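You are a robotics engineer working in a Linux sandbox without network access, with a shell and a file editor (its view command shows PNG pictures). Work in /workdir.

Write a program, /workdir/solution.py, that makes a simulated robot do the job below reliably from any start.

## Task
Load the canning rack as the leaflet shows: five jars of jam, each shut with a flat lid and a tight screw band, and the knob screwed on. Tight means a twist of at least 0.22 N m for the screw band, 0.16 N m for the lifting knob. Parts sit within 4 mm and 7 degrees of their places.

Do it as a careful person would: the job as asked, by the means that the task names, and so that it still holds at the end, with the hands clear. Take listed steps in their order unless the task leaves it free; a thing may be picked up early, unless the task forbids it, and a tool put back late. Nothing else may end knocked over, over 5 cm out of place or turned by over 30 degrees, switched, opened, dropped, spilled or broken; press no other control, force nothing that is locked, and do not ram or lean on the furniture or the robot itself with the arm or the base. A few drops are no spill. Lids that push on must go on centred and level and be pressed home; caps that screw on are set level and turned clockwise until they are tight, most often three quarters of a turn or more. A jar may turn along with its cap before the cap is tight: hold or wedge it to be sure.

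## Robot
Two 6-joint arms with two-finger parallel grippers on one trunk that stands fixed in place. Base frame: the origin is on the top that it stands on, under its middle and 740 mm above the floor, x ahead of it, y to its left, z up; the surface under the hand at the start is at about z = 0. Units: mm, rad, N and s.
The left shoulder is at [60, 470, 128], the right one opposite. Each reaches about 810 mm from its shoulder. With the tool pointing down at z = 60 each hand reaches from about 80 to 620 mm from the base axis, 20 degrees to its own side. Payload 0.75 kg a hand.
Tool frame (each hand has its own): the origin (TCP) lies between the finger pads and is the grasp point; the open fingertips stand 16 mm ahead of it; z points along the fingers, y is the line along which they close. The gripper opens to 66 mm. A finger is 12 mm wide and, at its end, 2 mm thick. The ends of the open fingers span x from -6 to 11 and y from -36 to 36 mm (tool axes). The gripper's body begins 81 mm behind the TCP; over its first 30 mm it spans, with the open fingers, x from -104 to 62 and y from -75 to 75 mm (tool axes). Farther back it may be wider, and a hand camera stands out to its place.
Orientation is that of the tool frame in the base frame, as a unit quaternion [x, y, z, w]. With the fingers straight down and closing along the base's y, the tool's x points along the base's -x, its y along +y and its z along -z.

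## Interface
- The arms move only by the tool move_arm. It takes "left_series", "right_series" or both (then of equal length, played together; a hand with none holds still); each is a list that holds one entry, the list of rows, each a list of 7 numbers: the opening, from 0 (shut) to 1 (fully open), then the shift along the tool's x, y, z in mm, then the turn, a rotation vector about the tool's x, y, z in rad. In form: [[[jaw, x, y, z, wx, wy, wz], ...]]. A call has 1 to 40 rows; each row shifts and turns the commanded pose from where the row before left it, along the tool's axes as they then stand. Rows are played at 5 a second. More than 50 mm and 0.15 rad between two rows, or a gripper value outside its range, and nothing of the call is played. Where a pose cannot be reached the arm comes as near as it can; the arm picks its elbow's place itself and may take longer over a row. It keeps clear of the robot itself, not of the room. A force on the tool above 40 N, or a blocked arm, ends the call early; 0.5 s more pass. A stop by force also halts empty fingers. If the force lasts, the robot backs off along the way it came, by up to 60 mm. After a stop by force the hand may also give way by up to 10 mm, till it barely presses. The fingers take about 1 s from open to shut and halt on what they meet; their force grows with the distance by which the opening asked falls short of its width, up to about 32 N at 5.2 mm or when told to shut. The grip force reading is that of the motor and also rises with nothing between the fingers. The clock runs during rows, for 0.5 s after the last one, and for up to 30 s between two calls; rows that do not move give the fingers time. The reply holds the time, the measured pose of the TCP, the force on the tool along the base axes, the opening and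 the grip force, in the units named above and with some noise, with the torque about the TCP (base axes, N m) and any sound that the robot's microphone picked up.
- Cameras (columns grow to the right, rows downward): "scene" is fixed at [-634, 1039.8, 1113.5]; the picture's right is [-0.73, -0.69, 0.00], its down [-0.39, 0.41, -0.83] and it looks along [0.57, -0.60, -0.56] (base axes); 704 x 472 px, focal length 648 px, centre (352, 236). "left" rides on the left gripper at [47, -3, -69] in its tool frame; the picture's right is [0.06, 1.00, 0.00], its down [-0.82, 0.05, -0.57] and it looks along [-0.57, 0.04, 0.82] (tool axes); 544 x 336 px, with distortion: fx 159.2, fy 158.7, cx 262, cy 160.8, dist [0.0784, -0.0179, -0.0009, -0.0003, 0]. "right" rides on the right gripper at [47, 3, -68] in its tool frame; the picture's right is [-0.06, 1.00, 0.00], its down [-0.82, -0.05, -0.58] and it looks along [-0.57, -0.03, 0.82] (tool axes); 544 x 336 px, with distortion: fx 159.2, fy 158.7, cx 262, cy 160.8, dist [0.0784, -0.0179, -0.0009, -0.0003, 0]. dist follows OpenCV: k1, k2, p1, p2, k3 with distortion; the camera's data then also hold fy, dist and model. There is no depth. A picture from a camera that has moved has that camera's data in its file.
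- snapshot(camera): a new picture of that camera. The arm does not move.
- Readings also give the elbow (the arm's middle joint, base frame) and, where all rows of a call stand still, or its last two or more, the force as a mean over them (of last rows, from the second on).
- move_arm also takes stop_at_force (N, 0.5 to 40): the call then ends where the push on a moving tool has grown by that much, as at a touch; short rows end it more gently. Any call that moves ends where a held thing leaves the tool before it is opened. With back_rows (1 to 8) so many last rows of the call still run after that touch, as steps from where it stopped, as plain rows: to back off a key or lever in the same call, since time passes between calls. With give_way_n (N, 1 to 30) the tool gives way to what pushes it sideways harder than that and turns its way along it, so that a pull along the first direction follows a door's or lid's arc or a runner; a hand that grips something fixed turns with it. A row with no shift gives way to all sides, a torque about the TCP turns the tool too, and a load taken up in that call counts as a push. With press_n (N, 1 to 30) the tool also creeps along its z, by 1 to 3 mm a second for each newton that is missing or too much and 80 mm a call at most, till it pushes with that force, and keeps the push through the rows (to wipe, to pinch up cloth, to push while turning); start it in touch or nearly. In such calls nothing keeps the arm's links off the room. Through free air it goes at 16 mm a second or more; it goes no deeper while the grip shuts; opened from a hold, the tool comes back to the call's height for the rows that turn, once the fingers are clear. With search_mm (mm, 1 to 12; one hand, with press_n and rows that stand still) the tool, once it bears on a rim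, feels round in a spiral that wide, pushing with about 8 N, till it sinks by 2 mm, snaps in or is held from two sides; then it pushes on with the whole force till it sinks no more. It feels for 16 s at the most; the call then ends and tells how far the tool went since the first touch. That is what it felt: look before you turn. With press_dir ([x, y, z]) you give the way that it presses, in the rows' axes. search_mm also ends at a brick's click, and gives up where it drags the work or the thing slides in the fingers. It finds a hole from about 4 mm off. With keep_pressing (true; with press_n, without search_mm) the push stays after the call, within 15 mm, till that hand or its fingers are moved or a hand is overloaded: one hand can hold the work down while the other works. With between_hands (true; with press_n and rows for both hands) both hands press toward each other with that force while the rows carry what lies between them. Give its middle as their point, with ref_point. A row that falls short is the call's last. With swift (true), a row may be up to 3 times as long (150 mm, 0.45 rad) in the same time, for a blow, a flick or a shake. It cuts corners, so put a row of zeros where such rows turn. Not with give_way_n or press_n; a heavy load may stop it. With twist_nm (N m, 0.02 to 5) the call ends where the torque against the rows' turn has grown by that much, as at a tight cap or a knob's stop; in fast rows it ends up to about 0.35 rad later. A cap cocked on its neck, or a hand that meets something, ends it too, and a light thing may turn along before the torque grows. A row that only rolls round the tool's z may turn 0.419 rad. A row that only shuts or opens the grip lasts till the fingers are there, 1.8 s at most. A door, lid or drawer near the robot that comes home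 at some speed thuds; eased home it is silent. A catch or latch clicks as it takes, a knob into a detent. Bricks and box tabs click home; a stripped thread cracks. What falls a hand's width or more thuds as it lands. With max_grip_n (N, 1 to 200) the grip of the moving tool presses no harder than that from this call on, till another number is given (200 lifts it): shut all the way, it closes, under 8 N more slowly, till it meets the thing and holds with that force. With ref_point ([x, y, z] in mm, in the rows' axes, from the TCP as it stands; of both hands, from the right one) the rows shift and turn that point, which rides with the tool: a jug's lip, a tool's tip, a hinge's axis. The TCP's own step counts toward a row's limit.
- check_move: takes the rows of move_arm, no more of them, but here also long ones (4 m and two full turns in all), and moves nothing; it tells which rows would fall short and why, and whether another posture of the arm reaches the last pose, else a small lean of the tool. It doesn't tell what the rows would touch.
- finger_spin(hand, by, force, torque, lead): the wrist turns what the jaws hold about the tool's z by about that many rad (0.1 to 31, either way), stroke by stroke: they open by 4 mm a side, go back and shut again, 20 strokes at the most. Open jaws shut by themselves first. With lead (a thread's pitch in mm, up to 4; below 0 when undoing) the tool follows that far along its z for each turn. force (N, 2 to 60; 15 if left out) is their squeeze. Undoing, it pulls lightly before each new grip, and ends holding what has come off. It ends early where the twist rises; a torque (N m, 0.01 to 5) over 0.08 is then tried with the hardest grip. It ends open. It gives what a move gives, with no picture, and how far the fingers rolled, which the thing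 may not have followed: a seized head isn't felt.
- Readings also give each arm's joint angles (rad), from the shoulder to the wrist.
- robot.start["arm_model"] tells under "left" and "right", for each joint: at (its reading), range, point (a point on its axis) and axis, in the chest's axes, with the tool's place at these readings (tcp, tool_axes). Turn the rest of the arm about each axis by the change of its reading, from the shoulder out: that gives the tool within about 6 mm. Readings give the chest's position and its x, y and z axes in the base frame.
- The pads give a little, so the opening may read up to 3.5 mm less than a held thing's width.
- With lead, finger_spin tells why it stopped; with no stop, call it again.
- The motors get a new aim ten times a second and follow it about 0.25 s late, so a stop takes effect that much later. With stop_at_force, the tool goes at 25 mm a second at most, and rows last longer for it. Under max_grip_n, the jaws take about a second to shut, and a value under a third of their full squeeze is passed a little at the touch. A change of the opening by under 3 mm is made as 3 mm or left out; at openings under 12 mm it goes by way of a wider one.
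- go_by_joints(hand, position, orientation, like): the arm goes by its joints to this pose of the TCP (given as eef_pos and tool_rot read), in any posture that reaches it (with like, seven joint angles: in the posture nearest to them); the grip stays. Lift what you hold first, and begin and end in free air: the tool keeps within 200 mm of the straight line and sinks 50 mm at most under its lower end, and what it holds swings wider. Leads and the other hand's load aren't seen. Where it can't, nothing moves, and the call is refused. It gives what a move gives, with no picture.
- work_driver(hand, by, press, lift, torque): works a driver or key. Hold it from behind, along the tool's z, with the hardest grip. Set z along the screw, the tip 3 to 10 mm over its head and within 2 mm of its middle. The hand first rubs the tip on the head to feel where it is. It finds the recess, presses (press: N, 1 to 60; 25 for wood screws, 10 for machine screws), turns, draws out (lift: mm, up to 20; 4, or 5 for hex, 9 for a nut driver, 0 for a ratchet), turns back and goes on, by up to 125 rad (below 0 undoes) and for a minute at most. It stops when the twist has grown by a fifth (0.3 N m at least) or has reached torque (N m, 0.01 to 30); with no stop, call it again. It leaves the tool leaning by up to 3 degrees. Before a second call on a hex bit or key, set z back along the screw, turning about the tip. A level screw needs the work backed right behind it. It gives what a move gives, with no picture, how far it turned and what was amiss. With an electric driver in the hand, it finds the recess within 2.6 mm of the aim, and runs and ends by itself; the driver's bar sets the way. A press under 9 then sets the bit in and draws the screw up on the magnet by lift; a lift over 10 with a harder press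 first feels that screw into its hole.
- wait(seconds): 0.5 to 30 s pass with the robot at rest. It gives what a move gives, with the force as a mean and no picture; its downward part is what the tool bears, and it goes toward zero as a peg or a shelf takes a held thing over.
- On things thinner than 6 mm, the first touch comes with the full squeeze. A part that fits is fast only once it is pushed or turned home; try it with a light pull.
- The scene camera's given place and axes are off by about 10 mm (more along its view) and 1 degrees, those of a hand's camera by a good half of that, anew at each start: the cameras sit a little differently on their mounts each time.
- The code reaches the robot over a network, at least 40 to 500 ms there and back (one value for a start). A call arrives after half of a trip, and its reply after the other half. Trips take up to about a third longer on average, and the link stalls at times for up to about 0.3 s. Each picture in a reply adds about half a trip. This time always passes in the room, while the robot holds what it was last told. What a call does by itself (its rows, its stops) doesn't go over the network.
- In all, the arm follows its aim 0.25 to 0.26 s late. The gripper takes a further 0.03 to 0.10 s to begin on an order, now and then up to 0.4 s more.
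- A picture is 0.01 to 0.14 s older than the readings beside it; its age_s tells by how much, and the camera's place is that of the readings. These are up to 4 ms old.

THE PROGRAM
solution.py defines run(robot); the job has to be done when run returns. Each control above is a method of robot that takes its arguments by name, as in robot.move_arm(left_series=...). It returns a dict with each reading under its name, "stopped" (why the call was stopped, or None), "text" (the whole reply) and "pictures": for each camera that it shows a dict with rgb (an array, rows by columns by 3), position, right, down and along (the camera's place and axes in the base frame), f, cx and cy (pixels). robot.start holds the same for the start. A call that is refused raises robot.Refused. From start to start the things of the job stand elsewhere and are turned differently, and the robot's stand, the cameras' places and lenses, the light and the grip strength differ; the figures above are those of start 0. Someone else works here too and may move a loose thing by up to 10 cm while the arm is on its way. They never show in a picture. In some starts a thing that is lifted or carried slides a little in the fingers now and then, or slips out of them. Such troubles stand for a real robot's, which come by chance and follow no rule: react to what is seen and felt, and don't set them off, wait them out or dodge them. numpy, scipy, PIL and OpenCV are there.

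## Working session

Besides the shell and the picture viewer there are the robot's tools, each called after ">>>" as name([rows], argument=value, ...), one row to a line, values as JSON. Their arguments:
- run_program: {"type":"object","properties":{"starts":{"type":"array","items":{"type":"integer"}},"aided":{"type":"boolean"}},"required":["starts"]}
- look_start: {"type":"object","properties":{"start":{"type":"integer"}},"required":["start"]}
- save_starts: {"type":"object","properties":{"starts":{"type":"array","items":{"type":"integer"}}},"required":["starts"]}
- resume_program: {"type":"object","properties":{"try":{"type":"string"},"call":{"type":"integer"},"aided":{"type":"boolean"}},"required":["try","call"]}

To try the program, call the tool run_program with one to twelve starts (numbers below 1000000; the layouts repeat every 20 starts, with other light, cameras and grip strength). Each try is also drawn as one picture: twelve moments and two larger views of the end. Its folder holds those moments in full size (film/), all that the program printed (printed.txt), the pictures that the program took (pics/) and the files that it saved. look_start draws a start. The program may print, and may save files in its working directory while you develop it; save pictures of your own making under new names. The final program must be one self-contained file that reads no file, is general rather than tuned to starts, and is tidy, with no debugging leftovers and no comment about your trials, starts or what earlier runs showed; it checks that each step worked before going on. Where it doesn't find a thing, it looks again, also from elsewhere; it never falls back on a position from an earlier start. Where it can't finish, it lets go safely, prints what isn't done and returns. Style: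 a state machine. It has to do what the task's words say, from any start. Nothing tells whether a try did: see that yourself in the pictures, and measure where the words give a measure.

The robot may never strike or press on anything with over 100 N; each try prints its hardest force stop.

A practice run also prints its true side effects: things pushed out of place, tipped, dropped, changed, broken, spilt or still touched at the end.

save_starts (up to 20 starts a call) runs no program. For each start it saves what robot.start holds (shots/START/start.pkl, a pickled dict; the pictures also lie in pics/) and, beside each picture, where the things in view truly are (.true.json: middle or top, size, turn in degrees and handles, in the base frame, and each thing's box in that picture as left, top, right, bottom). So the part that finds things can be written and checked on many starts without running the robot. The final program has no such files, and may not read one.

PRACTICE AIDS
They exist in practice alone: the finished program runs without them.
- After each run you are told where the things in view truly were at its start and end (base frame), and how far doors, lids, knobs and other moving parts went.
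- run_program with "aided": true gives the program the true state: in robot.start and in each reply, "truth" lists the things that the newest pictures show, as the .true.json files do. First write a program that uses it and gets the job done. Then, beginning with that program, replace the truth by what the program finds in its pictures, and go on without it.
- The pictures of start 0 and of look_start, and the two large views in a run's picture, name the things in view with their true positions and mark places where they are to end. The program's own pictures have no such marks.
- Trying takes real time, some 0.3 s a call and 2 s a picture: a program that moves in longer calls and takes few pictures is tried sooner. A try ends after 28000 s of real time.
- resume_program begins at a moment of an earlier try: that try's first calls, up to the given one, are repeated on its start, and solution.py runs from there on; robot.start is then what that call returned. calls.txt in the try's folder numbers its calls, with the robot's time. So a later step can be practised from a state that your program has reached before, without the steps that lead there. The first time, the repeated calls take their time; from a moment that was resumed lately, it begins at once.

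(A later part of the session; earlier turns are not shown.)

```bash
cd /workdir && cat dev/p5_hand.py
```

```text
# ---------------------------------------------------------------- a hand with its camera

OFFSET_SPREAD = np.radians([1.3, 0.5, 0.5, 3.0, 2.2, 2.5])
FREE_SPAN = [(120, -200), (360, 120)]  # the corners of the stretch round the rack in which a way may bend


def box(*spans):
    return np.stack(np.meshgrid(*[np.linspace(a, b, int(np.ceil((b - a) / 12)) + 1) for a, b in spans]), -1).reshape(-1, 3)


def gripper_points(width):
    """Points of the gripper in the tool frame: fingers, rail, bracket, camera and wrist."""
    fingers = [(x, side * (width / 2 + y), 16 - h) for h in range(0, 97, 6) for side in (1, -1)
               for x in np.linspace(max(-2.3 - 0.365 * h, -28), min(7.5 + 0.2 * h, 20), 3 + h // 16)
               for y in (0.1 * h, min(2 + 0.44 * h, 34))]
    return np.vstack([fingers, box((-28, 22), (-75, 75), (-108, -81)), box((-106, -20), (-25, 25), (-140, -94)),
                      box((30, 62), (-16, 16), (-88, -57)), box((-28, 28), (-35, 35), (-230, -108))])


class Hand(Arm):
    """An arm with its camera, and the pose in the tool frame of what it holds."""

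    def __init__(self, robot, side):
        super().__init__(robot, side)
        self.nominal = inv(self.tool) @ camera_pose(robot.start["pictures"][side])
        self.mount, self.cast = self.nominal, np.zeros(2)
        self.kind = self.held = self.sureness = None

    def look(self):
        return View(self.robot.snapshot(camera=self.side)["pictures"][self.side], self.pose, self.mount, self.width, self.cast)

    def bearing(self, point):
        return heading_of(point - self.shoulder)

    def within_reach(self, pose):
        """The pose, with the fingers leant from or toward the shoulder as far as the reach needs; or None."""
        axis = np.cross(level(self.bearing(pose[:3, 3])), UP)
        for lean in (0, 0.06, -0.06, 0.12, -0.12, 0.2, -0.2, 0.3, -0.3, 0.4, -0.4, 0.5, -0.5, 0.65):
            leant = nudged(pose, np.r_[0, 0, 0, lean * axis])
            if self.posture(leant) is not None:
                return leant
        return None

    def above(self, pose, height):
        """The pose at this height, within reach."""
        high = self.within_reach(raised(pose, height - pose[2, 3]))
        if high is None:
            raise Trouble(f"the {self.side} arm can't get above {np.round(pose[:3, 3])}")
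        return high

    def eased(self, pose):
        """A pose on the way, leant into easy reach where that can be done."""
        leant = self.within_reach(pose)
        return pose if leant is None else leant

    def travel(self, pose, step=45.0):
        """To a far pose in free air, at an even height."""
        heights = np.linspace(self.pose[2, 3], pose[2, 3], 9)[1:]
        way = [self.eased(raised(stop, height - stop[2, 3])) for stop, height in zip(self.way_to(pose, 8), heights)]
        gaps = [difference(b, a) for a, b in zip([self.pose] + way, way)]
        size = max(max(np.linalg.norm(g[:3]) / step, np.linalg.norm(g[3:]) / 0.12) for g in gaps)
        self.move(*(way if size > 0.6 else way[1::2] if size > 0.25 else way[-1:]), step=step)

    def rise(self, height):
        if self.pose[2, 3] < height - 12:
            self.move(self.above(self.pose, height), settle=0)

    def fly(self, pose, height):
        """Up to the height, across, and down to the pose if that is lower."""
        self.rise(height)
        self.travel(self.above(pose, max(height, pose[2, 3])))
        if pose[2, 3] < height - 1:
            self.move(pose)

    def detours(self, way, obstacles, floor):
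        """The way bent so that less of what the hand holds passes high over obstacles, the best first; last the way as it is."""
        line, t = np.array([apply(stop, self.held[:3, 3])[:2] for stop in way]), np.linspace(0, 1, len(way))[:, None]
        sizes = np.linalg.norm(line[-1] - line[0]) * np.linspace(0, 0.7, 1000)[:, None, None]
        early, late = sizes * np.random.default_rng(0).normal(size=(2, 1000, 1, 2))
        bends = 3 * t * (1 - t) * ((1 - t) * early + t * late)
        curves, known = line + bends, np.vstack([line, FREE_SPAN])
        near = np.linalg.norm(curves[:, :, None] - obstacles[:, :2], axis=3) < obstacles[:, 2] + self.kind.width / 2 + 13
        costs = (np.linalg.norm(np.diff(curves, axis=1), axis=2) * (np.where(near, obstacles[:, 3] - floor, 0).max(2)[:, 1:].clip(0) + 14)).sum(1)
        fits = (curves >= known.min(0)) & (curves <= known.max(0)) & (np.linalg.norm(curves - self.shoulder[:2], axis=2, keepdims=True) < 660)
        better = [k for k in np.argsort(costs) if costs[k] < 0.9 * costs[0] and fits[k].all()]
        return [[shifted(stop, [*bend, 0]) for stop, bend in zip(way, bends[k])] for k in better[:5] + [0]]

    def over(self, way, obstacles, floor):
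        """The way, raised no higher than the floor and the obstacles ask for the hand and what it holds."""
        sunk = 1.1 * self.kind.height  # it may slide a little
        foot = np.vstack([share * self.kind.width * RADIAL[::6] for share in (0.5, 0.2)]) - sunk * UP
        points, needs = np.vstack([gripper_points(self.width), apply(self.held, foot)]), []
        for stop in way:
            places = apply(stop, points)
            near = np.linalg.norm(places[:, None, :2] - obstacles[:, :2], axis=2) < obstacles[:, 2] + 10
            tops = np.maximum(np.where(near, obstacles[:, 3], 0).max(1), floor)
            needs.append(stop[2, 3] + (tops + 12 - places[:, 2]).max())
        needs[0], needs[-1] = max(needs[0], way[0][2, 3]), max(needs[-1], way[-1][2, 3])
        heights = [max(need - 0.8 * apart(stop, other) for need, other in zip(needs, way)) for stop in way]
        print('    carry', np.round(heights[::3]), heights[-1] - way[-1][2, 3], way[len(way) * 2 // 3][:2, 3].round())  #dbg
        return [self.above(stop, height) for stop, height in zip(way, heights)]

    def carry(self, pose, obstacles, floor):
        """Takes what it holds to the pose or above it: gently and low, round the obstacles rather than over them.

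        An obstacle is (x, y, radius, top).
        """
        gap = difference(pose, self.pose)
        way = [self.pose, *self.way_to(pose, int(max(np.linalg.norm(gap[:3]) / 13, np.linalg.norm(gap[3:]) / 0.1)) + 1)]
        for detour in self.detours(way, obstacles, floor):
            try:
                track = self.track(self.over(detour, obstacles, floor), 24)
            except Trouble:
                continue
            return self.follow(track)
        raise Trouble(f"the {self.side} arm can't carry the {self.kind.name} to {np.round(pose[:3, 3])}")

    def line_up(self, pose, point, height, axis=UP):
        """Brings the tool over the pose, so that one of its points stands this far up the axis from its place."""
        place = apply(pose, point)
        goal = self.solve(pose, self.q + self.offsets)
        if goal is None:
            raise Trouble(f"the {self.side} arm can't reach {np.round(place)}")
        start = self.forward(self.inched(goal, point, place + (height + 10) * axis))[0]
        self.move(start, step=20, settle=3)
        if apart(self.pose, start) > 3:
            self.move(start)
        for more in (4.5, 2.5, 1.2, 0):
            off = apply(self.pose, point) - place
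            if off @ axis < height - 0.5 or (more < 4 and np.linalg.norm(np.cross(off, axis)) < 0.45):
                break
            self.inch(point, place + min(height + more, off @ axis - 0.8) * axis)
            print('      inch', apply(self.pose, point) - place - (height + more) * axis)  #dbg
            if (apply(self.pose, point) - place) @ axis > height + more + 4:
                raise Trouble(f"the {self.side} hand meets something above {np.round(place)}")

    def lower(self, pose, point, entry, beyond):
        """Down to a pose whose last stretch is a fit, and a little beyond, pressing lightly; gives how far the point is off."""
        self.line_up(pose, point, entry + 2.5)
        place = apply(pose, point)
        for height in np.linspace(entry, -beyond, int(np.clip((entry + beyond) / 3.4, 1, 3)) + 1)[1:]:
            self.inch(point, place + height * UP, free=False)
            left = apply(self.pose, point) - place
            print('      down', '%.1f' % height, left, self.reply[self.side + '_contact_force'])  #dbg
            if not 2 - beyond < left[2] < height + 2.2:
                break
        return left

    def grip(self, width, force=200):
        """Shuts the fingers on a thing of this width."""
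        self.set_jaw(0, max_grip_n=force)
        if not -6 < self.width - width < 3:
            raise Trouble(f"the {self.side} fingers shut to {self.width:.0f} mm on a thing of {width:.0f} mm")

    def wring(self, twist, step):
        """Twists what the fingers grip, step by step, up to this torque about the upright; gives the share that it bore.

        Where the fingers slip before that, the third highest reading counts.
        """
        shares = [0.0] * 3
        for _ in range(12):
            if not self.play(self.roll(step, step / 2 + 1e-6)):
                break
            about_upright = self.reply[self.side + "_moment"][2]
            print('      twist %.2f %.2f' % (self.twist, about_upright))  #dbg
            shares.append(min(self.twist, about_upright / 0.75) / twist)
            if shares[-1] > 1 or self.twist > 1.5 * twist:
                return 1.0
        return sorted(shares)[-3]

    def take(self, kind, thing, force):
        """Shuts the fingers on the thing at this pose."""
        self.grip(kind.width, force)
        self.kind, self.held, self.sureness = kind, inv(self.pose) @ thing, 0.6
        self.held[1, 3] = 0

    def let_go(self):
        """Eases the arm and opens the fingers."""
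        rows = self.bear(0) + self.still(1)
        self.jaw, self.kind = 1.0, None
        self.play(rows + self.still(3))

    def holds(self):
        return self.kind is not None and 0.45 * self.kind.width < self.width < self.kind.width + 5

    def measure(self, kind, guess, spread):
        """The pose near the guess of a thing that faces the hand, whichever way that points, and how well it fits."""
        view = self.look()
        view.tool = np.eye(4)
        seen, quality = fit_thing(kind, [view], inv(self.pose) @ guess, [spread, spread, spread / 2 + 0.3, 0.025, 0.025])
        print('    faces', difference(seen, inv(self.pose) @ guess), '%.2f' % quality)  #dbg
        return self.pose @ seen, quality

    def check_hold(self, view):
        """Measures how the thing sits in the fingers and leaves it out of the view; tells whether it shows clearly."""
        if not self.holds():
            raise Trouble(f"the {self.kind.name} slipped out of the fingers")
        own = copy(view)
        own.tool = np.eye(4)
        down = -self.held[:3, 2] * min(1.0, self.kind.height / 40)
        held, quality = fit_thing(self.kind, [own], self.held, [1.5, 0.5, 1.5, 0.015, 0.06])
        if quality < 0.75:
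            fits = [fit_thing(self.kind, [own], shifted(self.held, slide * down), [4, 0.5, 4, 0.03, 0.2]) for slide in (0, 8, 16)]
            better = max(fits, key=lambda f: f[1])
            held, quality = better if better[1] > quality + 0.1 else (held, quality)
        print('    held', held[:3, 3].round(1), held[:3, 2], '%.2f' % quality, 'was', self.held[:3, 3].round(1), self.held[:3, 2], self.width)  #dbg
        slid = np.linalg.norm(difference(held, self.held) * [1, 1, 0.7, 25, 25, 0]) > 2.5
        needed = 0.87 if self.kind in (LID, SEAL) else 0.6  # a lid has little room to slide, and its edge is easily mistaken
        if quality > (needed if slid else self.sureness):
            self.held, self.sureness = held, quality
        view.hide(view.tool @ self.held, self.kind.width / 2 + 2, self.kind.height)
        return quality > 0.55


def find_offsets(hands, sightings):
    """Sets the arms' joint offsets from (hand, joint readings, rack in the tool frame) of a rack at rest.

    Gives the rack's pose and the hands of the sightings that agree with it.
    """
    roughs = [hand.forward(q)[0] @ seen for hand, q, seen in sightings]
    rough = min(roughs, key=lambda r: sum(angle(r[:3, 0], other[:3, 0]) for other in roughs))
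    start = frame(rot(UP * heading_of(rough[:3, 0])), rough[:3, 3] * [1, 1, 0])

    def rack(x):
        return nudged(start, np.r_[x[12:14], 0, 0, 0, x[14]])

    def misfit(x):
        offsets = dict(zip(hands, x[:12].reshape(2, 6)))
        return np.concatenate([difference(hand.forward(q + offsets[hand])[0] @ seen, rack(x)) * [1, 1, 1, 250, 250, 250]
                               for hand, q, seen in sightings])

    x = np.zeros(15)
    for scale in (20, 3, 0.5):
        x = fit(misfit, x, np.r_[OFFSET_SPREAD, OFFSET_SPREAD, 60, 60, 0.3], scale)
    for hand, offsets in zip(hands, x[:12].reshape(2, 6)):
        hand.offsets = offsets
    print("    misfit", np.abs(misfit(x)).reshape(-1, 6).max(1))  #dbg
    return rack(x), [s[0] for s, errors in zip(sightings, misfit(x).reshape(-1, 6)) if np.abs(errors).max() < 3.5]
```

```bash
cd /workdir && sed -n 1,400p dev/p6_job.py
```

```text
# ---------------------------------------------------------------- the job

SLOT_RADIUS, RING_TOP, POST_TOP, POST_WIDTH = 70.0, 31.0, 100.0, 11.0
THREAD_LEAD, BAND_TRAVEL = 4.0, 5.0
KNOB_LEAD, KNOB_THREAD = 1.25, 12 * np.pi  # its sinking in one turn, and the turn that takes it down the post
BAND_TWIST, KNOB_TWIST = 0.52, 0.3  # N m as read, well over what the job asks, since the readings hold friction
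TIP = np.array([2.6, 0.0, 16.0])
CLEAR = 145.0
MOST_TRIES = 10
EMPTY, JARRED, LIDDED, STARTED, SEATED, TIGHT = range(6)

# Its arm; how far below its top the fingertips go; the grip in N; how far its top rests above the rim
# (or the post's tip) that takes it. Counted from that rest: the height for a last look, the height from
# which it goes straight down, and how far past its rest the hand aims.
Handling = namedtuple("Handling", "side depth grip rest hover entry beyond")
HANDLING = {JAR: Handling("right", 30.0, 200, 0.0, 50.0, 25.0, 2.0), LID: Handling("left", 4.5, 12, 2.5, 30.0, 9.0, -2.2),
            BAND: Handling("left", 11.0, 200, 9.5, 32.0, 9.0, 1.5), KNOB: Handling("right", 15.0, 200, 23.5, 50.0, 3.0, 2.0)}
STRETCH = {"left": ((70, 20), (640, 580)), "right": ((40, -540), (640, -60))}
OUTLOOKS = {"left": [(230, 150, 0), (370, 170, 0), (370, 330, 0), (230, 330, 0), (380, 450, 0), (240, 240, -1.5), (300, 400, 1.4)],
            "right": [(180, -250, 0), (340, -280, 0), (420, -330, 0), (260, -400, 0), (330, -180, 0), (200, -280, 1.8), (340, -380, -1.2)]}
PARK = {"left": (290, 370, 215), "right": (290, -370, 215)}
WORK_SPOT, FRONT_RING = np.array([208.0, -36.0]), -0.41
MEETING, MEETING_ROLLS = np.array([340.0, 20.0, 200.0]), {"left": np.pi / 2, "right": np.pi}  # with these the fingers cross
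NUDGES = [(0, 0), (0, 0), (1.5, 0), (-1.5, 0), (0, 1.5), (0, -1.5)]


def holding_jar(jar, way):
    """The tool's pose that pinches a jar's body, coming in low from the side that way points to."""
    return reaching(hand_axes(way + np.pi, np.pi / 2 - 0.42), [2.6, 0, 11], [*jar[:2, 3], 44])


def turning_band(jar, way):
    """The tool's pose that pinches a jar's band, leaning away from the hand that holds the jar."""
    return reaching(hand_axes(way + 0.08, 0.47), [2.6, 0, 13], [*jar[:2, 3], 69])


class Slot:
    """A wire ring of the rack, or its post: how far it is loaded and screwed, and where each arm has seen its rim."""

    def __init__(self, place):
        self.place, self.stage, self.rims = place, EMPTY, {}
        self.shifts, self.turned, self.borne = 0, 0.0, 0.0


class Job:
    """The state machine: each state is a method that returns the next one."""

    def __init__(self, robot):
        self.hands = {side: Hand(robot, side) for side in ("left", "right")}
        self.left, self.right = self.hands.values()
        self.slots = [Slot(SLOT_RADIUS * level(np.pi / 2 + i * 2 * np.pi / 5) + JAR.top * UP) for i in range(5)]
        self.post = Slot(POST_TOP * UP)
        self.loose = {kind: [] for kind in HANDLING}
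        self.taken = {kind: [] for kind in HANDLING}
        self.fallen, self.mishaps = [], []
        self.rack = self.kind = self.slot = self.thing = self.fall = None
        self.hand, self.resume = self.right, self.fit_cameras
        self.tries = Counter()

    @property
    def troubles(self):
        return Trouble, self.left.robot.Refused, np.linalg.LinAlgError

    # ---- where things are

    @property
    def seat(self):
        """The pose that the thing of the present step is to have."""
        return raised(self.rim(self.slot, self.hand), HANDLING[self.kind].rest)

    def other(self, hand):
        return self.left if hand is self.right else self.right

    def rim(self, slot, hand):
        """The pose of the rim of the slot's jar, or of the post's tip, as this hand knows it."""
        return slot.rims.get(hand.side, slot.rims.get("right", frame(origin=apply(self.rack, slot.place))))

    def note(self, kind, view, *guesses):
        """Updates the list of loose things of a kind from a view of the hand's side of the table and round the guesses."""
        corners = np.array([*STRETCH[self.hand.side], *(g[:2, 3] + by for g in guesses for by in (-70, 70))])
        margin = np.array([0, 60 * bool(self.mishaps)])  # what was dropped may have rolled
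        low, high = corners.min(0) - margin, corners.max(0) + margin
        found, inner = find_things(kind, view, low, high, *guesses), PLATE_RADIUS
        if kind in UPTURNED and self.mishaps:
            inner -= 20  # it may lie on the edge of the rack's plate
            seals = find_things(SEAL, view, low, high, *guesses) if kind is LID else []
            found = seals + [f for f in found if all(apart(f[0], seal) > 20 for seal, _ in seals)]
        found = [f for f in found if apart(f[0], self.rack) > inner]
        for pose, quality in found:
            quality -= np.linalg.norm(view.eye - pose[:3, 3]) / 1500
            near = [t for t in self.loose[kind] if apart(t[0], pose) < 0.8 * kind.width]
            if all(quality > q for _, q in near):
                self.forget(kind, pose)
                self.loose[kind].append((pose, quality))
        if kind is JAR and self.mishaps:
            fallen = find_fallen_jars(self.without_jars(view), low - [60, 0], high + [60, 0])
            self.fallen = fallen + [old for old in self.fallen if all(np.linalg.norm(old - new) > 45 for new in fallen)]
        return [pose for pose, _ in found]

    def without_jars(self, view):
        """The view without the jars that are known to stand on the table or in the rack."""
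        view = copy(view)
        for top in [pose for pose, _ in self.loose[JAR]] + [self.rim(s, self.right) for s in self.slots if s.stage > EMPTY]:
            view.hide(top, JAR.width / 2 + 1, JAR.height)
        return view

    def glimpses(self):
        """The places near the rack where the knob may be, but hasn't been seen from close by."""
        return [pose for pose, quality in self.loose[KNOB] if quality < 1 and apart(pose, self.rack) < 280]

    def forget(self, kind, pose):
        self.loose[kind] = [t for t in self.loose[kind] if apart(t[0], pose) >= 0.8 * kind.width]

    def see_rack(self, view):
        """The rack's pose in a view, or None. It takes more holes to bear out a move than a rack at rest."""
        best, most = None, 0.0
        for guess in [self.rack, *likely_racks(view, self.rack[:2, 3])]:
            rack, count = track_rack(view, guess, (4, 4, 1.5, 0.006, 0.006, 0.03))
            move, spots = self.rack_move(rack), len(dark_spots(view, (-65, -65), (65, 65), rack))
            score = count * np.interp(move, (5, 30), (1, 0.8))
            if score > most and count >= (max(10, 0.35 * spots) if move < 6 else max(25, 0.45 * spots)):
                best, most = rack, score
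        print('    rack', round(most), None if best is None else difference(best, self.rack))  #dbg
        return best

    def rack_move(self, rack):
        """How far the rack's rings have gone if it has this pose."""
        return max(np.linalg.norm(apply(rack, s.place) - apply(self.rack, s.place)) for s in self.slots)

    def follow_rack(self, view, exact):
        """Takes over where a view shows the rack: exactly, or only if it was moved. Tells whether it shows."""
        rack = self.see_rack(view)
        if rack is None:
            return False
        rack = frame(rot(UP * heading_of(rack[:3, 0])), rack[:3, 3] * [1, 1, 0])
        moved = self.rack_move(rack) > 6
        if moved:
            print('    RACK MOVED', difference(rack, self.rack))  #dbg
            for slot in self.slots:
                slot.rims = {side: rack @ inv(self.rack) @ rim for side, rim in slot.rims.items()}
        if moved or exact:
            self.rack = rack
        return True

    def jar_shows(self, hand, view):
        """Tells whether a view shows one of the rack's jars where it is known to be."""
        for slot in self.slots:
            if slot.stage > EMPTY:
                kind = (JAR, LID, BAND)[min(slot.stage, STARTED) - 1]
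                top = raised(self.rim(slot, hand), HANDLING[kind].rest - BAND_TRAVEL * (slot.stage > STARTED))
                seen, quality = fit_thing(kind, [view], top, [1.5, 1.5, 1, 0.01, 0.01])
                if quality > 0.6 and apart(seen, top) < 3.5:
                    return True
        return False

    # ---- how the hands get there

    def obstacles(self):
        """What stands on the table: (x, y, radius, top) each."""
        things = [(self.rim(self.post, self.right), 6, 0) if self.post.stage == EMPTY else (self.rim(self.post, self.right), 16, 22)]
        things += [(self.rim(s, self.right), 33, RING_TOP - JAR.top) for s in self.slots]
        things += [(self.rim(s, self.right), 29, 9.5 if s.stage == STARTED else 4.5) for s in self.slots if s.stage > EMPTY]
        things += [(p, kind.width / 2, 2) for kind, loose in self.loose.items() for p, _ in loose]
        things += [(frame(origin=middle), 42, 38) for middle in self.fallen]
        things += [(p, 16, -3) for p in self.taken[LID]]  # the stands of the lids
        return np.array([(*p[:2, 3], radius, p[2, 3] + more) for p, radius, more in things])

    def carry(self, hand, pose, hover):
        """Carries what the hand holds to this far above a pose. It clears any jar unless the places of all are known."""
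        sure, floor = [t for t in self.loose[JAR] if t[1] > 0.5], JAR.top
        if len(sure) + len(self.fallen) + sum(s.stage > EMPTY for s in self.slots) + (hand.kind is JAR) >= len(self.slots):
            self.loose[JAR], floor = sure, BAND.top
        hand.carry(hand.above(pose, pose[2, 3] + hover), self.obstacles(), floor)

    def clearance(self, pose, width, own):
        """How far the gripper at this pose keeps from all but the thing at own."""
        posts = [(0, 0, 52, 70), (0, 0, 40, 900), (*self.rack[:2, 3], PLATE_RADIUS + 3, PLATE_TOP - 3)]
        posts += [(*hand.shoulder[:2], 100, 195) for hand in self.hands.values()]
        posts += [post for post in self.obstacles() if np.linalg.norm(post[:2] - own[:2, 3]) > 25]
        points, posts = apply(pose, gripper_points(width)), np.array(posts)
        gaps = np.maximum(np.linalg.norm(points[:, None, :2] - posts[:, :2], axis=2) - posts[:, 2], points[:, 2:] - posts[:, 3])
        behind = max(own[0, 3] + 45, 405) + 0.4 * points[:, 2] - points[:, 0]  # the leaflet leans behind the things
        body = points[(points - pose[:3, 3]) @ pose[:3, 2] < -50]
        return min(gaps.min(), behind.min(), body[:, 2].min() - MAT_TOP)

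    def mishaps_at(self, pose):
        return sum(apart(pose, p) < 15 and np.linalg.norm(difference(pose, p)[3:]) < 0.25 for p in self.mishaps)

    def best_heading(self, hand, pose_at, own, least=60.0):
        """The heading near the arm's own bearing at which the tool's pose is best reached and clear, or None; and its cost."""
        bearing, best = hand.bearing(own[:3, 3]), None
        lift = max(25.0, HANDLING[self.kind].depth + 8) * (own[:3, 2] if own[2, 2] > 0.85 else UP)
        for turn in sorted(np.arange(-3.0, 3.01, 0.2), key=abs):
            if 3 * abs(turn) >= least:
                break
            pose = pose_at(bearing + turn)
            cost = 3 * abs(turn) + 0.5 * max(0.0, np.linalg.norm(hand.wrist(raised(pose, 25))) - 562)
            cost += 10 * self.mishaps_at(pose)
            lifted = hand.posture(shifted(pose, lift)) if cost < least else None
            if lifted is not None and hand.posture(pose) is not None:
                gap = self.clearance(pose, FULL_OPENING, own)
                cost += 2 * max(0.0, 12 - gap) + 0.4 * max(0.0, hand.elbow_out(lifted) + 15 - ELBOW_ROOM)
                if gap > 0 and cost < least:
                    best, least = bearing + turn, cost
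        return best, least

    def best_lean(self, hand, kind, *tops):
        """The lean with which the hand best takes or sets a thing at all these poses, and its heading at the first."""
        best, least = None, 100.0
        for lean in (0.0,) if kind is KNOB else sorted(np.arange(-0.56, 0.57, 0.08).round(2), key=abs):
            cost, headings = 15 * abs(lean), []
            for top in tops:
                heading, more = self.best_heading(hand, lambda a: self.grasp(kind, top, a, lean), top, least - cost)
                cost, headings = cost + more, headings + [heading]
            if None not in headings:
                best, least = (lean, headings[0]), cost
        if best is None:
            raise Trouble(f"the {hand.side} arm can't reach the {kind.name} at {np.round(tops[0][:3, 3])}")
        return best

    def free_sweep(self, hand, own, longest):
        """The first heading and the angle of the longest clockwise stroke that the upright hand can make there."""
        headings = hand.bearing(own[:3, 3]) + np.arange(2.8, -2.81, -0.2)
        poses = [frame(hand_axes(a), own[:3, 3]) for a in headings]
        free = [hand.posture(pose) is not None and self.clearance(pose, FULL_OPENING, own) > 5 for pose in poses]
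        strokes = [(i, n) for n in range(round(longest / 0.2), 4, -1) for i in sorted(range(len(free) - n), key=lambda i: abs(i + n / 2 - 14))
                   if all(free[i:i + n + 1])]
        if not strokes:
            raise Trouble(f"the {hand.side} hand has no room to turn at {np.round(own[:2, 3])}")
        return headings[strokes[0][0]], 0.2 * strokes[0][1]

    def best_hands(self, jar):
        """The hand that holds a jar and the side that it comes from, with the most room for both hands."""
        outward, options = heading_of(jar[:3, 3] - self.rack[:3, 3]), []
        for holder, sign in ((self.left, 1), (self.right, -1)):
            for way in sign * np.arange(0.4, 2.7, 0.1):
                if abs(wrap(way - outward)) > 1.0:
                    continue
                hold, turn, turner = holding_jar(jar, way), turning_band(jar, way), self.other(holder)
                back = shifted(hold, 25 * level(way))
                postures = [holder.posture(pose, -1) for pose in (hold, back, raised(back, 110))]
                if any(q is None or q[4] > -0.2 for q in postures) or any(turner.posture(raised(turn, up)) is None for up in (0, 65)):
                    continue
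                gaps = [self.clearance(pose, FULL_OPENING, jar) for pose in (hold, back, turn)]
                options.append((np.minimum(gaps, 18).min() + 0.05 * np.minimum(gaps, 25).sum() - 3 * abs(abs(way) - 1.5), holder.side, way))
        if not options or max(options)[0] < -1:
            raise Trouble("the hands have no room at a jar")
        print('    hands', max(options))  #dbg
        return self.hands[max(options)[1]], max(options)[2]

    @staticmethod
    def grasp(kind, thing, heading, lean):
        """The tool's pose that takes the thing."""
        axes = swing(UP, thing[:3, 2]) @ hand_axes(heading, lean)
        return reaching(axes, TIP * [0.3, 1, 1] if kind is KNOB else TIP, thing[:3, 3] - HANDLING[kind].depth * thing[:3, 2])

    @staticmethod
    def setting(hand, seat, heading):
        """The tool's pose that puts what it holds at the seat."""
        axes = hand_axes(heading)
        return reaching(swing(axes @ hand.held[:3, 2], seat[:3, 2]) @ axes, hand.held[:3, 3], seat[:3, 3])

    def park(self, hand):
        pose = frame(hand_axes(0), PARK[hand.side])
        if hand.q[4] < 0:
            hand.swing_to(hand.posture(pose))
        elif apart(hand.pose, pose) > 20:
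            hand.fly(pose, CLEAR)

    def withdraw(self, hand):
        """Opens the hand and takes it out, back along its fingers and then up."""
        if hand.pose[2, 3] < CLEAR - 12:
            hand.let_go()
            if hand.q[4] < 0:
                back = shifted(hand.pose, -25 * unit(hand.pose[:3, 2] * [1, 1, 0]))
                hand.move(back, raised(back, 155 - back[2, 3]))
            else:
                hand.move(hand.eased(shifted(hand.pose, -22 * hand.pose[:3, 2])), hand.above(hand.pose, CLEAR), step=[12, 30])

    def views_of(self, hand, top, lean, heading):
        """Views of a place in the rack: from where the hand is if that is above it, and then from several sides."""
        if apart(hand.pose, top) < 25 and hand.pose[2, 3] < top[2, 3] + 85:
            yield hand.look()
        for turn, height in ((0, 45), (0.5, 60), (-0.5, 60)):
            pose = hand.within_reach(frame(hand_axes(heading + turn, lean), top[:3, 3] + height * UP))
            if pose is not None and self.clearance(pose, FULL_OPENING, top) > 3:
                hand.fly(pose, CLEAR)
                yield hand.look()

    def look_at(self, hand, kind, top, lean, heading, spread):
        """Measures a thing in the rack from above; None if it doesn't show."""
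        for view in self.views_of(hand, top, lean, heading):
            seen, quality = fit_thing(kind, [view], top, spread)
            print('    look', kind.name, seen[:3, 3].round(1), difference(seen, top)[:5], '%.2f %.2f' % (quality, face_share(kind, view, seen)))  #dbg
            if is_there(kind, view, seen, quality):
                return seen
            self.follow_rack(view, False)
        return None

    def set_down(self, hand, seat, heading, entry, beyond):
        """Lowers what the hand holds toward the seat; gives how far it is off."""
        foot = apply(hand.held, -hand.kind.height * UP)
        left = hand.lower(self.setting(hand, seat, heading), foot, entry, beyond)
        if not hand.holds():
            raise Trouble(f"the {hand.kind.name} slipped out of the fingers")
        return left

    @staticmethod
    def thread_takes(hand, sweep):
        """Turns the knob onto the post and tries it with a light pull; if it comes off, the hand turns back."""
        was = hand.pose  #dbg
        hand.play(hand.bear(4) + hand.roll(sweep))
        low = hand.pose[2, 3]
        hand.play(hand.bear(-6) + hand.still(2))
        print('    thread', low - was[2, 3], hand.pose[:3, 3] - was[:3, 3], hand.twist, hand.width)  #dbg
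        if not hand.holds():
            raise Trouble("the knob slipped out of the fingers")
        if hand.pose[2, 3] - low < 2.5:
            return True
        hand.play(hand.roll(-sweep))
        return False

    # ---- states: getting ready

    def fit_cameras(self):
        """Finds where each camera sits on its hand, and its colour cast."""
        for hand in (self.right, self.left):
            views = [hand.look()]
            for width in (40, 20, 55, 30):
                hand.set_jaw(width)
                views.append(hand.look())
                mount = find_mount(views[-3:], hand.nominal) if len(views) >= 3 else None
                if mount is not None:
                    break
            hand.set_jaw(FULL_OPENING)
            if mount is None:
                raise Trouble(f"the {hand.side} camera doesn't show its fingers")
            hand.mount, hand.cast = mount, views[0].wood_cast()
        self.resume = self.fit_arms
        return self.resume

    def fit_arms(self):
        """Finds the errors of the joint readings, by looking at the rack from several sides with each hand."""
        sightings = []
        for hand in (self.left, self.right):
            self.park(self.other(hand))
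            place, count = None, 0
            if sightings:
                place = (self.left.forward(sightings[-1][1])[0] @ sightings[-1][2])[:3, 3]
            for turn, back, height, lean in ((0, 130, 230, 0.15), (0.7, 70, 170, 0.3), (-0.7, 70, 170, 0.3), (0, 30, 200, 0.4),
                                             (0, 150, 150, 0), (0.4, 110, 240, 0.2), (-0.4, 110, 240, 0.2), (0, 190, 260, 0.3)):
                aim = np.array([330.0, -40, 0]) if place is None else place
                heading = hand.bearing(aim) + turn
                pose = hand.within_reach(frame(hand_axes(heading, lean), aim * [1, 1, 0] - back * level(heading) + height * UP))
                if pose is None or np.hypot(*pose[:2, 3]) < 190 or count >= 5:
                    continue
                hand.fly(pose, CLEAR)
                view = hand.look()
                rack = search_rack(view, (120, -220), (540, 140))
                if rack is not None and track_rack(view, rack)[1] >= 70:
                    sightings.append((hand, hand.q.copy(), inv(view.tool) @ rack))
                    place, count = rack[:3, 3], count + 1
            if count < 3:
                raise Trouble(f"the {hand.side} hand doesn't see the rack")
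        self.rack, agreeing = find_offsets([self.left, self.right], sightings)
        print("    offsets", np.degrees([self.left.offsets, self.right.offsets]).ravel(), len(sightings), self.rack[:3, 3])  #dbg
        if len(agreeing) < len(sightings) - 1 or min(map(agreeing.count, self.hands.values())) < 3:
            self.left.offsets, self.right.offsets = np.zeros((2, 6))
            raise Trouble("the sightings of the rack don't agree")
        self.resume = self.fetch_rack
        return self.resume

    def rack_spot(self, views):
        """The bare place on the table that lies nearest to where both arms work best."""
        bare = False
        for view in views:
            wood, seen, points = view.plan(view.colours["wood"], (40, -260), (540, 180), 0.0, 2.0)
            bare = bare | (seen & (wood > 0.5))
        bare |= np.linalg.norm(points[..., :2] - self.rack[:2, 3], axis=2) < PLATE_RADIUS + 6
        bare = ndimage.binary_closing(np.pad(bare, 2, "edge"), iterations=2)[2:-2, 2:-2]
        room = 2.0 * ndimage.distance_transform_edt(np.pad(bare, 1))[1:-1, 1:-1]
        off = np.linalg.norm((points[..., :2] - WORK_SPOT) * [1.5, 1], axis=2)
        cost = off + 1.5 * np.maximum(114 - room, 0) + 30 * np.maximum(PLATE_RADIUS + 4 - room, 0)
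        best = np.unravel_index(np.argmin(cost), cost.shape)
        print("    spot", points[best], room[best])  #dbg
        if room[best] < PLATE_RADIUS or off[best] > 70:
            raise Trouble("there is no bare place for the rack")
        return points[best]

    def fetch_rack(self):
        """Carries the empty rack by its post to where both arms reach all of it."""
        hand, views = self.right, []
        for x, y, heading in ((200, -40, 1.3), (200, -160, 0.9), (190, -100, 0)):
            hand.fly(frame(hand_axes(heading), (x, y, 250)), CLEAR)
            views.append(hand.look())
            self.note(JAR, views[-1])
        self.follow_rack(views[-1], True)
        spot = self.rack_spot(views)
        heading = hand.bearing(self.rack[:3, 3])
```

```bash
cd /workdir && sed -n 400,720p dev/p6_job.py
```

```text
        heading = hand.bearing(self.rack[:3, 3])

        def hold(lean):
            return reaching(hand_axes(heading, lean), TIP, apply(self.rack, 62 * UP))

        lean = next((v for v in (0, 0.1, 0.2, 0.3, 0.4) if hand.posture(raised(hold(v), 35)) is not None), 0.4)
        hand.jaw = 45 / FULL_OPENING
        hand.fly(hand.above(shifted(hold(lean), -25 * level(heading)), CLEAR), CLEAR)
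        before = self.rack
        if not self.follow_rack(hand.look(), True) or apart(self.rack, before) > 15:
            raise Trouble("the rack isn't where it was")
        hand.move(raised(hold(lean), 25), hold(lean), step=20)
        hand.settle_at(hold(lean), within=1.2)
        hand.grip(POST_WIDTH)
        taken = hand.pose
        turn = min((wrap(FRONT_RING - heading_of(self.rack[:3, :3] @ s.place)) for s in self.slots), key=abs)
        goal = nudged(self.rack, np.r_[spot - self.rack[:3, 3], 0, 0, turn])
        put = goal @ inv(self.rack) @ taken
        hand.settle_at(raised(taken, 22), within=4)
        hand.move(raised(put, 22), step=15)
        hand.settle_at(raised(put, 10), within=2)
        hand.move(raised(put, -1), step=4, free=False)
        print('    down', difference(hand.pose, put), turn)  #dbg
        self.rack = hand.pose @ inv(taken) @ self.rack
        self.withdraw(hand)
        hand.move(shifted(hand.pose, -40 * level(heading) + 25 * UP))
        if not self.follow_rack(hand.look(), True) or np.linalg.norm(difference(self.rack, goal) * [1, 1, 0, 0, 0, 100]) > 12:
            raise Trouble("the rack isn't where it was to go")
        self.resume = self.plan
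        return self.resume

    # ---- states: loading

    def plan(self):
        """Picks the next step, in the leaflet's order."""
        self.resume = self.plan
        stage = min(slot.stage for slot in self.slots)
        self.loose.update({kind: [] for kind in (JAR, LID, BAND)[:stage]})
        self.fallen = [] if stage > EMPTY else self.fallen
        self.kind = KNOB if stage == TIGHT else (JAR, LID, BAND)[min(stage, LIDDED)]
        self.hand = self.hands[HANDLING[self.kind].side]
        if stage == SEATED and self.glimpses():
            return self.review
        if stage == TIGHT:
            self.slot = self.post
            if self.post.stage > EMPTY:
                return self.finish if self.post.stage == TIGHT else self.screw_knob
        else:
            shoulder = self.hand.shoulder
            self.slot = max((s for s in self.slots if s.stage == stage), key=lambda s: np.linalg.norm(apply(self.rack, s.place) - shoulder))
            if stage >= STARTED:
                return self.run_down if stage == STARTED else self.tighten
        self.park(self.other(self.hand))
        if self.kind is LID and "left" not in self.slot.rims:
            return self.sight_rims
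        return self.find if self.fall is None else self.seek

    def sight_rims(self):
        """Measures the rims of the open jars with the hand that will shut them. A jar whose rim doesn't show is checked anew."""
        hand = self.left
        for slot in self.slots:
            if "left" not in slot.rims:
                guess = self.rim(slot, hand)
                seen = self.look_at(hand, JAR, guess, *self.best_lean(hand, LID, guess), [2.5, 2.5, 1.5, 0.01, 0.01])
                if seen is None:
                    self.hand, self.kind, self.slot, slot.stage = self.right, JAR, slot, EMPTY
                    return self.inspect
                slot.rims["left"] = upright(seen)
        return self.plan

    def find(self):
        """Finds a loose thing of the kind and looks at it from above. What the left hand doesn't find, the right one looks for."""
        kind, hand = self.kind, self.hand
        hand.jaw = 1.0
        outlooks, tried = list(OUTLOOKS[hand.side]), []
        for _ in range(25):
            if kind is JAR and self.fallen:
                return self.examine_jar
            guesses = [t for t in self.loose[kind] if sum(apart(t[0], pose) < 20 for pose in tried) < 2]
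            if not guesses:
                if not outlooks:
                    break
                x, y, heading = outlooks.pop(0)
                hand.fly(frame(hand_axes(heading), (x, y, 230)), CLEAR)
                view = hand.look()
                for other in HANDLING:
                    if other is kind or HANDLING[other].side == hand.side:
                        self.note(other, view)
                continue
            guess = max(guesses, key=lambda t: (t[1] >= 1, min(t[1], 0.7) - apart(t[0], self.rack) / 3000))[0]
            self.forget(kind, guess)
            tried.append(guess)
            try:
                lean, heading = self.best_lean(hand, kind, guess, self.seat)
            except Trouble:
                continue
            print('    guess', guess[:3, 3], guess[:3, 2], lean, heading)  #dbg
            for turn in (0, 0.8):
                hand.fly(hand.above(frame(hand_axes(heading + turn, lean), guess[:3, 3]), max(CLEAR, guess[2, 3] + 95)), CLEAR)
                near = [pose for pose in self.note(kind, hand.look(), guess) if apart(pose, guess) < 25]
                if kind is JAR and self.fallen:
                    break
                if near:
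                    self.thing = near[0]
                    return self.examine_knob if kind is KNOB else self.pick
        if hand is self.right:
            raise Trouble(f"no loose {kind.name} is to be seen within reach")
        self.park(hand)
        self.hand = self.right
        return self.find

    def seek(self):
        """Looks from above round the place where a hand lost a thing."""
        hand, place, self.fall = self.hand, self.fall, None
        for turn in (1.2, 0):
            hand.fly(frame(hand_axes(hand.bearing(place) + turn), [*place[:2], 200]), CLEAR)
            view = hand.look()
            self.follow_rack(view, False)
            self.note(self.kind, view, frame(origin=[*place[:2], self.kind.top]))
        return self.find

    def views_round(self, middle, height):
        """The right hand's views of a place from three sides."""
        hand, views = self.right, []
        hand.rise(CLEAR)
        for turn in (-1.1, 1.1, 0):
            heading = hand.bearing(middle) + turn
            pose = hand.within_reach(frame(hand_axes(heading), middle - 30 * abs(turn) * level(heading) + height * UP))
            if pose is not None and self.clearance(pose, FULL_OPENING, frame(origin=middle)) > 3:
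                hand.travel(pose)
                views.append(hand.look())
        if not views:
            raise Trouble(f"the right hand can't look at {np.round(middle)}")
        return views

    def examine_knob(self):
        """Tells which way up the knob rests."""
        middle = self.thing[:3, 3] - MIDDLE[KNOB] * UP
        self.forget(KNOB, self.thing)
        self.thing, quality = fit_knob(self.views_round(middle, 55), middle)
        print('    knob', self.thing[:3, 3], self.thing[:3, 2], '%.2f' % quality)  #dbg
        if quality < 0.55:
            raise Trouble("the knob isn't where it was seen")
        return self.pick if self.thing[2, 2] > 0.85 else self.stand_up

    def examine_jar(self):
        """Tells how a fallen jar lies or leans."""
        middle = self.fallen.pop(0)
        self.thing, quality = fit_fallen_jar([self.without_jars(view) for view in self.views_round(middle, 105)], middle)
        middle, axis = apply(self.thing, -MIDDLE[JAR] * UP), self.thing[:3, 2]
        print('    jar', middle, axis, '%.2f' % quality)  #dbg
        if quality < 0.5 or any(apart(self.rim(s, self.right), frame(origin=middle)) < 30 for s in self.slots if s.stage > EMPTY):
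            raise Trouble("a fallen jar isn't where it was seen")
        if axis[2] < 0.4 and middle[2] < MAT_TOP + JAR.width / 2 + 5:
            self.thing = reaching(tilted_axes(LYING[JAR], heading_of(axis)), -MIDDLE[JAR] * UP, middle)
        return self.pick if axis[2] > 0.95 else self.stand_up

    def fallen_grasps(self, thing, leans):
        """The tool's poses that take a fallen thing, leaning toward its foot: (room, pose), the roomiest first."""
        hand, middle, grasps = self.right, apply(thing, -MIDDLE[self.kind] * UP), []
        way = heading_of(thing[:3, 2]) if thing[2, 2] > -0.85 else hand.bearing(middle) + np.pi / 2
        for lean, side in product(leans, (1, -1)):
            pose = reaching(hand_axes(way + np.pi * (side > 0), side * lean), [2.6, 0, 10], middle)
            back = shifted(pose, -40 * pose[:3, 2])
            if all(q is not None and q[4] > 0.3 for q in map(hand.posture, (pose, back, raised(back, 50)))):
                grasps.append((self.clearance(pose, FULL_OPENING, frame(origin=middle)), pose))
        return sorted((g for g in grasps if g[0] > 0), key=lambda g: -g[0])

    def free_seats(self, tilt):
        """Poses at this tilt on the places that the jars or the fallen thing leave free, the roomiest first."""
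        kind, posts = self.kind, self.obstacles()
        spots = [pose[:2, 3] for pose in self.taken[JAR]]
        spots += [np.mean(spots, 0)] if spots else []
        spots += [apply(self.thing, -MIDDLE[kind] * UP)[:2]] if kind is JAR else []
        rooms = [min((np.linalg.norm(posts[:, :2] - spot, axis=1) - posts[:, 2]).min(), np.linalg.norm(spot - self.rack[:2, 3]) - PLATE_RADIUS)
                 for spot in spots]
        spots = [np.r_[spots[k], MAT_TOP] for k in np.argsort(rooms)[::-1] if rooms[k] > np.hypot(kind.width, kind.height * (tilt > 0)) / 2 + 3]
        if tilt == 0:
            return [resting(kind, spot, 0, 0) for spot in spots]
        seats = [resting(kind, spot, tilt, way) for spot in spots for way in np.arange(0, 6, 0.5)]
        return sorted(seats, key=lambda seat: -sum(room for room, _ in self.fallen_grasps(seat, (0.8, 0.9))))

    def stand_up(self):
        """Turns a fallen thing up, by a quarter turn at most; where the hand has no room to lean, it lays it elsewhere first."""
        hand, kind, tilt = self.right, self.kind, angle(self.thing[:3, 2], UP)
        raised_to = 0 if tilt < 2.2 else LYING[kind]
        leans = [lean for lean in (0, 0.3, 0.55, 0.72, 0.8, 0.9) if abs(tilt - raised_to - lean) < 1]
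        self.fall, options = self.thing[:3, 3], []
        for leans, goal, detour in ((leans, raised_to, 0), ([0], max(tilt, LYING[kind]), 40)):
            for (room, pose), seat in product(self.fallen_grasps(self.thing, leans)[:4], self.free_seats(goal)[:3]):
                hand.held = inv(pose) @ self.thing
                heading, cost = self.best_heading(hand, lambda a: self.setting(hand, seat, a), seat)
                if heading is not None:
                    cost += detour + 50 * self.mishaps_at(pose) - 2 * min(room, 12) + 0.3 * len(options)
                    options.append((cost, pose, seat, heading))
        if not options:
            raise Trouble(f"the fallen {kind.name} can't be reached")
        return self.turn_up(*min(options, key=lambda option: option[0])[1:])

    def turn_up(self, pose, seat, heading):
        """Takes the fallen thing with the tool at this pose and sets it on the seat."""
        hand, kind = self.right, self.kind
        print('    stand', pose[:3, 2], seat[:3, 3], seat[:3, 2], heading)  #dbg
        self.mishaps.append(pose)  # if it comes to another try, another grasp goes first
        hand.fly(shifted(pose, -40 * pose[:3, 2]), CLEAR)
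        hand.settle_at(pose, within=1.5, step=10)
        hand.take(kind, self.thing, HANDLING[kind].grip)
        hand.fly(raised(self.setting(hand, seat, heading), 25), CLEAR)
        self.set_down(hand, seat, heading, 4, MAT_TOP + 2)
        self.withdraw(hand)
        middle, self.fall = apply(seat, -MIDDLE[kind] * UP), None
        if kind is JAR and seat[2, 2] < 0.5:
            self.fallen.insert(0, middle)
        else:
            self.forget(kind, seat)
            self.loose[kind].append((frame(origin=[*middle[:2], kind.top]), 1.0))
        return self.find

    def pick(self):
        """Measures the thing from close by, takes it and lifts it."""
        kind, hand, how = self.kind, self.hand, HANDLING[self.kind]
        self.forget(kind, self.thing)
        shape = kind
        for _ in range(3):
            guess, expected = self.thing, shape
            lean, heading = self.best_lean(hand, kind, guess, *[self.seat] * (shape is kind))
            pose = hand.above(shifted(self.grasp(kind, guess, heading, lean), (how.depth + 28) * guess[:3, 2] * [1, 1, 0]), guess[2, 3] + 44)
            if np.linalg.norm(difference(pose, hand.pose)[3:]) > 0.5:
                hand.fly(pose, CLEAR)
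            else:
                hand.move(pose)
            view = hand.look()
            shape, self.thing, quality = fit_either_way(kind, view, guess)
            print('    near', self.thing[:3, 3].round(1), self.thing[:3, 2], '%.2f %.2f' % (quality, face_share(shape, view, self.thing)), lean, shape.name * (shape is not kind))  #dbg
            if shape is kind and not is_there(kind, view, self.thing, quality):
                self.note(kind, view)
                raise Trouble(f"the {kind.name} isn't where it was seen")
            self.thing = raised(self.thing, max(0.0, shape.height - self.thing[2, 3]))
            if angle(self.thing[:3, 2], UP) < 0.085:
                self.thing = upright(self.thing)
            if shape is expected and apart(self.thing, guess) < 4 and angle(self.thing[:3, 2], guess[:3, 2]) < 0.08:
                break
        pose, axis = self.grasp(kind, self.thing, heading, lean), self.thing[:3, 2]
        if how.depth > 15:
            hand.move(shifted(pose, (how.depth + 8) * axis), settle=0)
        hand.line_up(pose, TIP, 2.0, axis)
        hand.inch(TIP, apply(pose, TIP))
        print('    at', apply(hand.pose, TIP) - apply(pose, TIP), difference(hand.pose, pose)[3:])  #dbg
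        hand.take(shape, self.thing, how.grip)
        if apart(self.thing, self.rack) > PLATE_RADIUS + kind.width / 2:
            self.taken[kind].append(self.thing)
        hand.move(shifted(pose, 15 * axis), hand.above(pose, pose[2, 3] + 32), step=[10, 20])
        hand.check_hold(hand.look())
        return self.place if shape is kind else self.turn_over

    def turn_over(self):
        """Hands a lid or band that was taken upside down to the other hand, which takes it from the far side."""
        kind, giver, taker = self.kind, self.hand, self.other(self.hand)
        way = unit((taker.shoulder - giver.shoulder) * [0, 1, 0])
        lean = self.best_lean(taker, kind, raised(self.rim(self.slot, taker), HANDLING[kind].rest))[0]
        shown = self.setting(giver, frame(swing(UP, -way), MEETING), MEETING_ROLLS[giver.side])
        giver.fly(shown, MEETING[2])
        giver.settle_at(shown, within=2)
        giver.check_hold(giver.look())
        bottom = giver.pose @ giver.held
        top = frame(swing(UP, -bottom[:3, 2]), apply(bottom, -giver.kind.height * UP))
        taker.jaw = 1.0
        taker.fly(shifted(self.grasp(kind, top, MEETING_ROLLS[taker.side], lean), 50 * way), MEETING[2])
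        try:
            for gap, spread in ((14, 4.0), (0, 1.5)):
                seen, quality = taker.measure(kind, top, spread)
                if quality < 0.45:
                    raise Trouble(f"the {kind.name} doesn't show to the hand that is to take it")
                top = frame(swing(UP, seen[:3, 2]), seen[:3, 3])
                pose = shifted(self.grasp(kind, top, MEETING_ROLLS[taker.side], lean), gap * way)
                taker.settle_at(pose, within=0.8, step=8)
                print('    meet', difference(taker.pose, pose), taker.aim - taker.q)  #dbg
            taker.take(kind, top, HANDLING[kind].grip)
            spots = [frame(origin=[*p[:2, 3], MAT_TOP + kind.height]) for p in self.taken[JAR]] + self.taken[kind]
            self.hand, self.thing = taker, min(spots, key=lambda spot: abs(np.linalg.norm(spot[:3, 3] - taker.shoulder) - 350))
        finally:
            idle = self.other(self.hand)
            idle.let_go()
            idle.move(shifted(idle.pose, -50 * idle.pose[:3, 2]), step=12)
            self.park(idle)
        taker.check_hold(taker.look())
        return self.place

    def place(self):
        """Carries the thing to its place and sets it in."""
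        kind, hand, slot, how = self.kind, self.hand, self.slot, HANDLING[self.kind]
        for _ in range(3):
            seat = self.seat
            heading = self.best_heading(hand, lambda a: self.setting(hand, seat, a), seat)[0]
            if heading is None:
                raise Trouble(f"the {kind.name}'s place can't be reached")
            if kind is KNOB:
                heading, sweep = self.free_sweep(hand, seat, 5.2)
            try:
                self.carry(hand, self.setting(hand, seat, heading), how.hover)
            finally:
                if kind is not KNOB and apart(hand.pose, seat) < 45:  # what is lost here may land in its place
                    self.resume = self.inspect
            view = hand.look()
            hand.check_hold(view)
            if not self.follow_rack(view, hand is self.right) and not self.jar_shows(hand, view):
                raise Trouble("the rack doesn't show")
            if apart(self.seat, seat) < 8:
                break
        if kind is BAND:
            return self.hook_on(heading)
        for nudge in NUDGES:
            *aside, left = self.set_down(hand, shifted(self.seat, [*nudge, 0]), heading, how.entry, how.beyond) + [*nudge, 0]
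            if kind is KNOB and left < 4.0 and self.thread_takes(hand, sweep):
                slot.stage, slot.turned = STARTED, sweep
                self.withdraw(hand)
                return self.plan
            if kind is not KNOB and left < 4.0 - how.beyond and (kind is not LID or np.hypot(*aside) < 1.8):
                self.withdraw(hand)
                return self.inspect
            hand.move(raised(hand.pose, how.entry + 18 - left), step=10)
```

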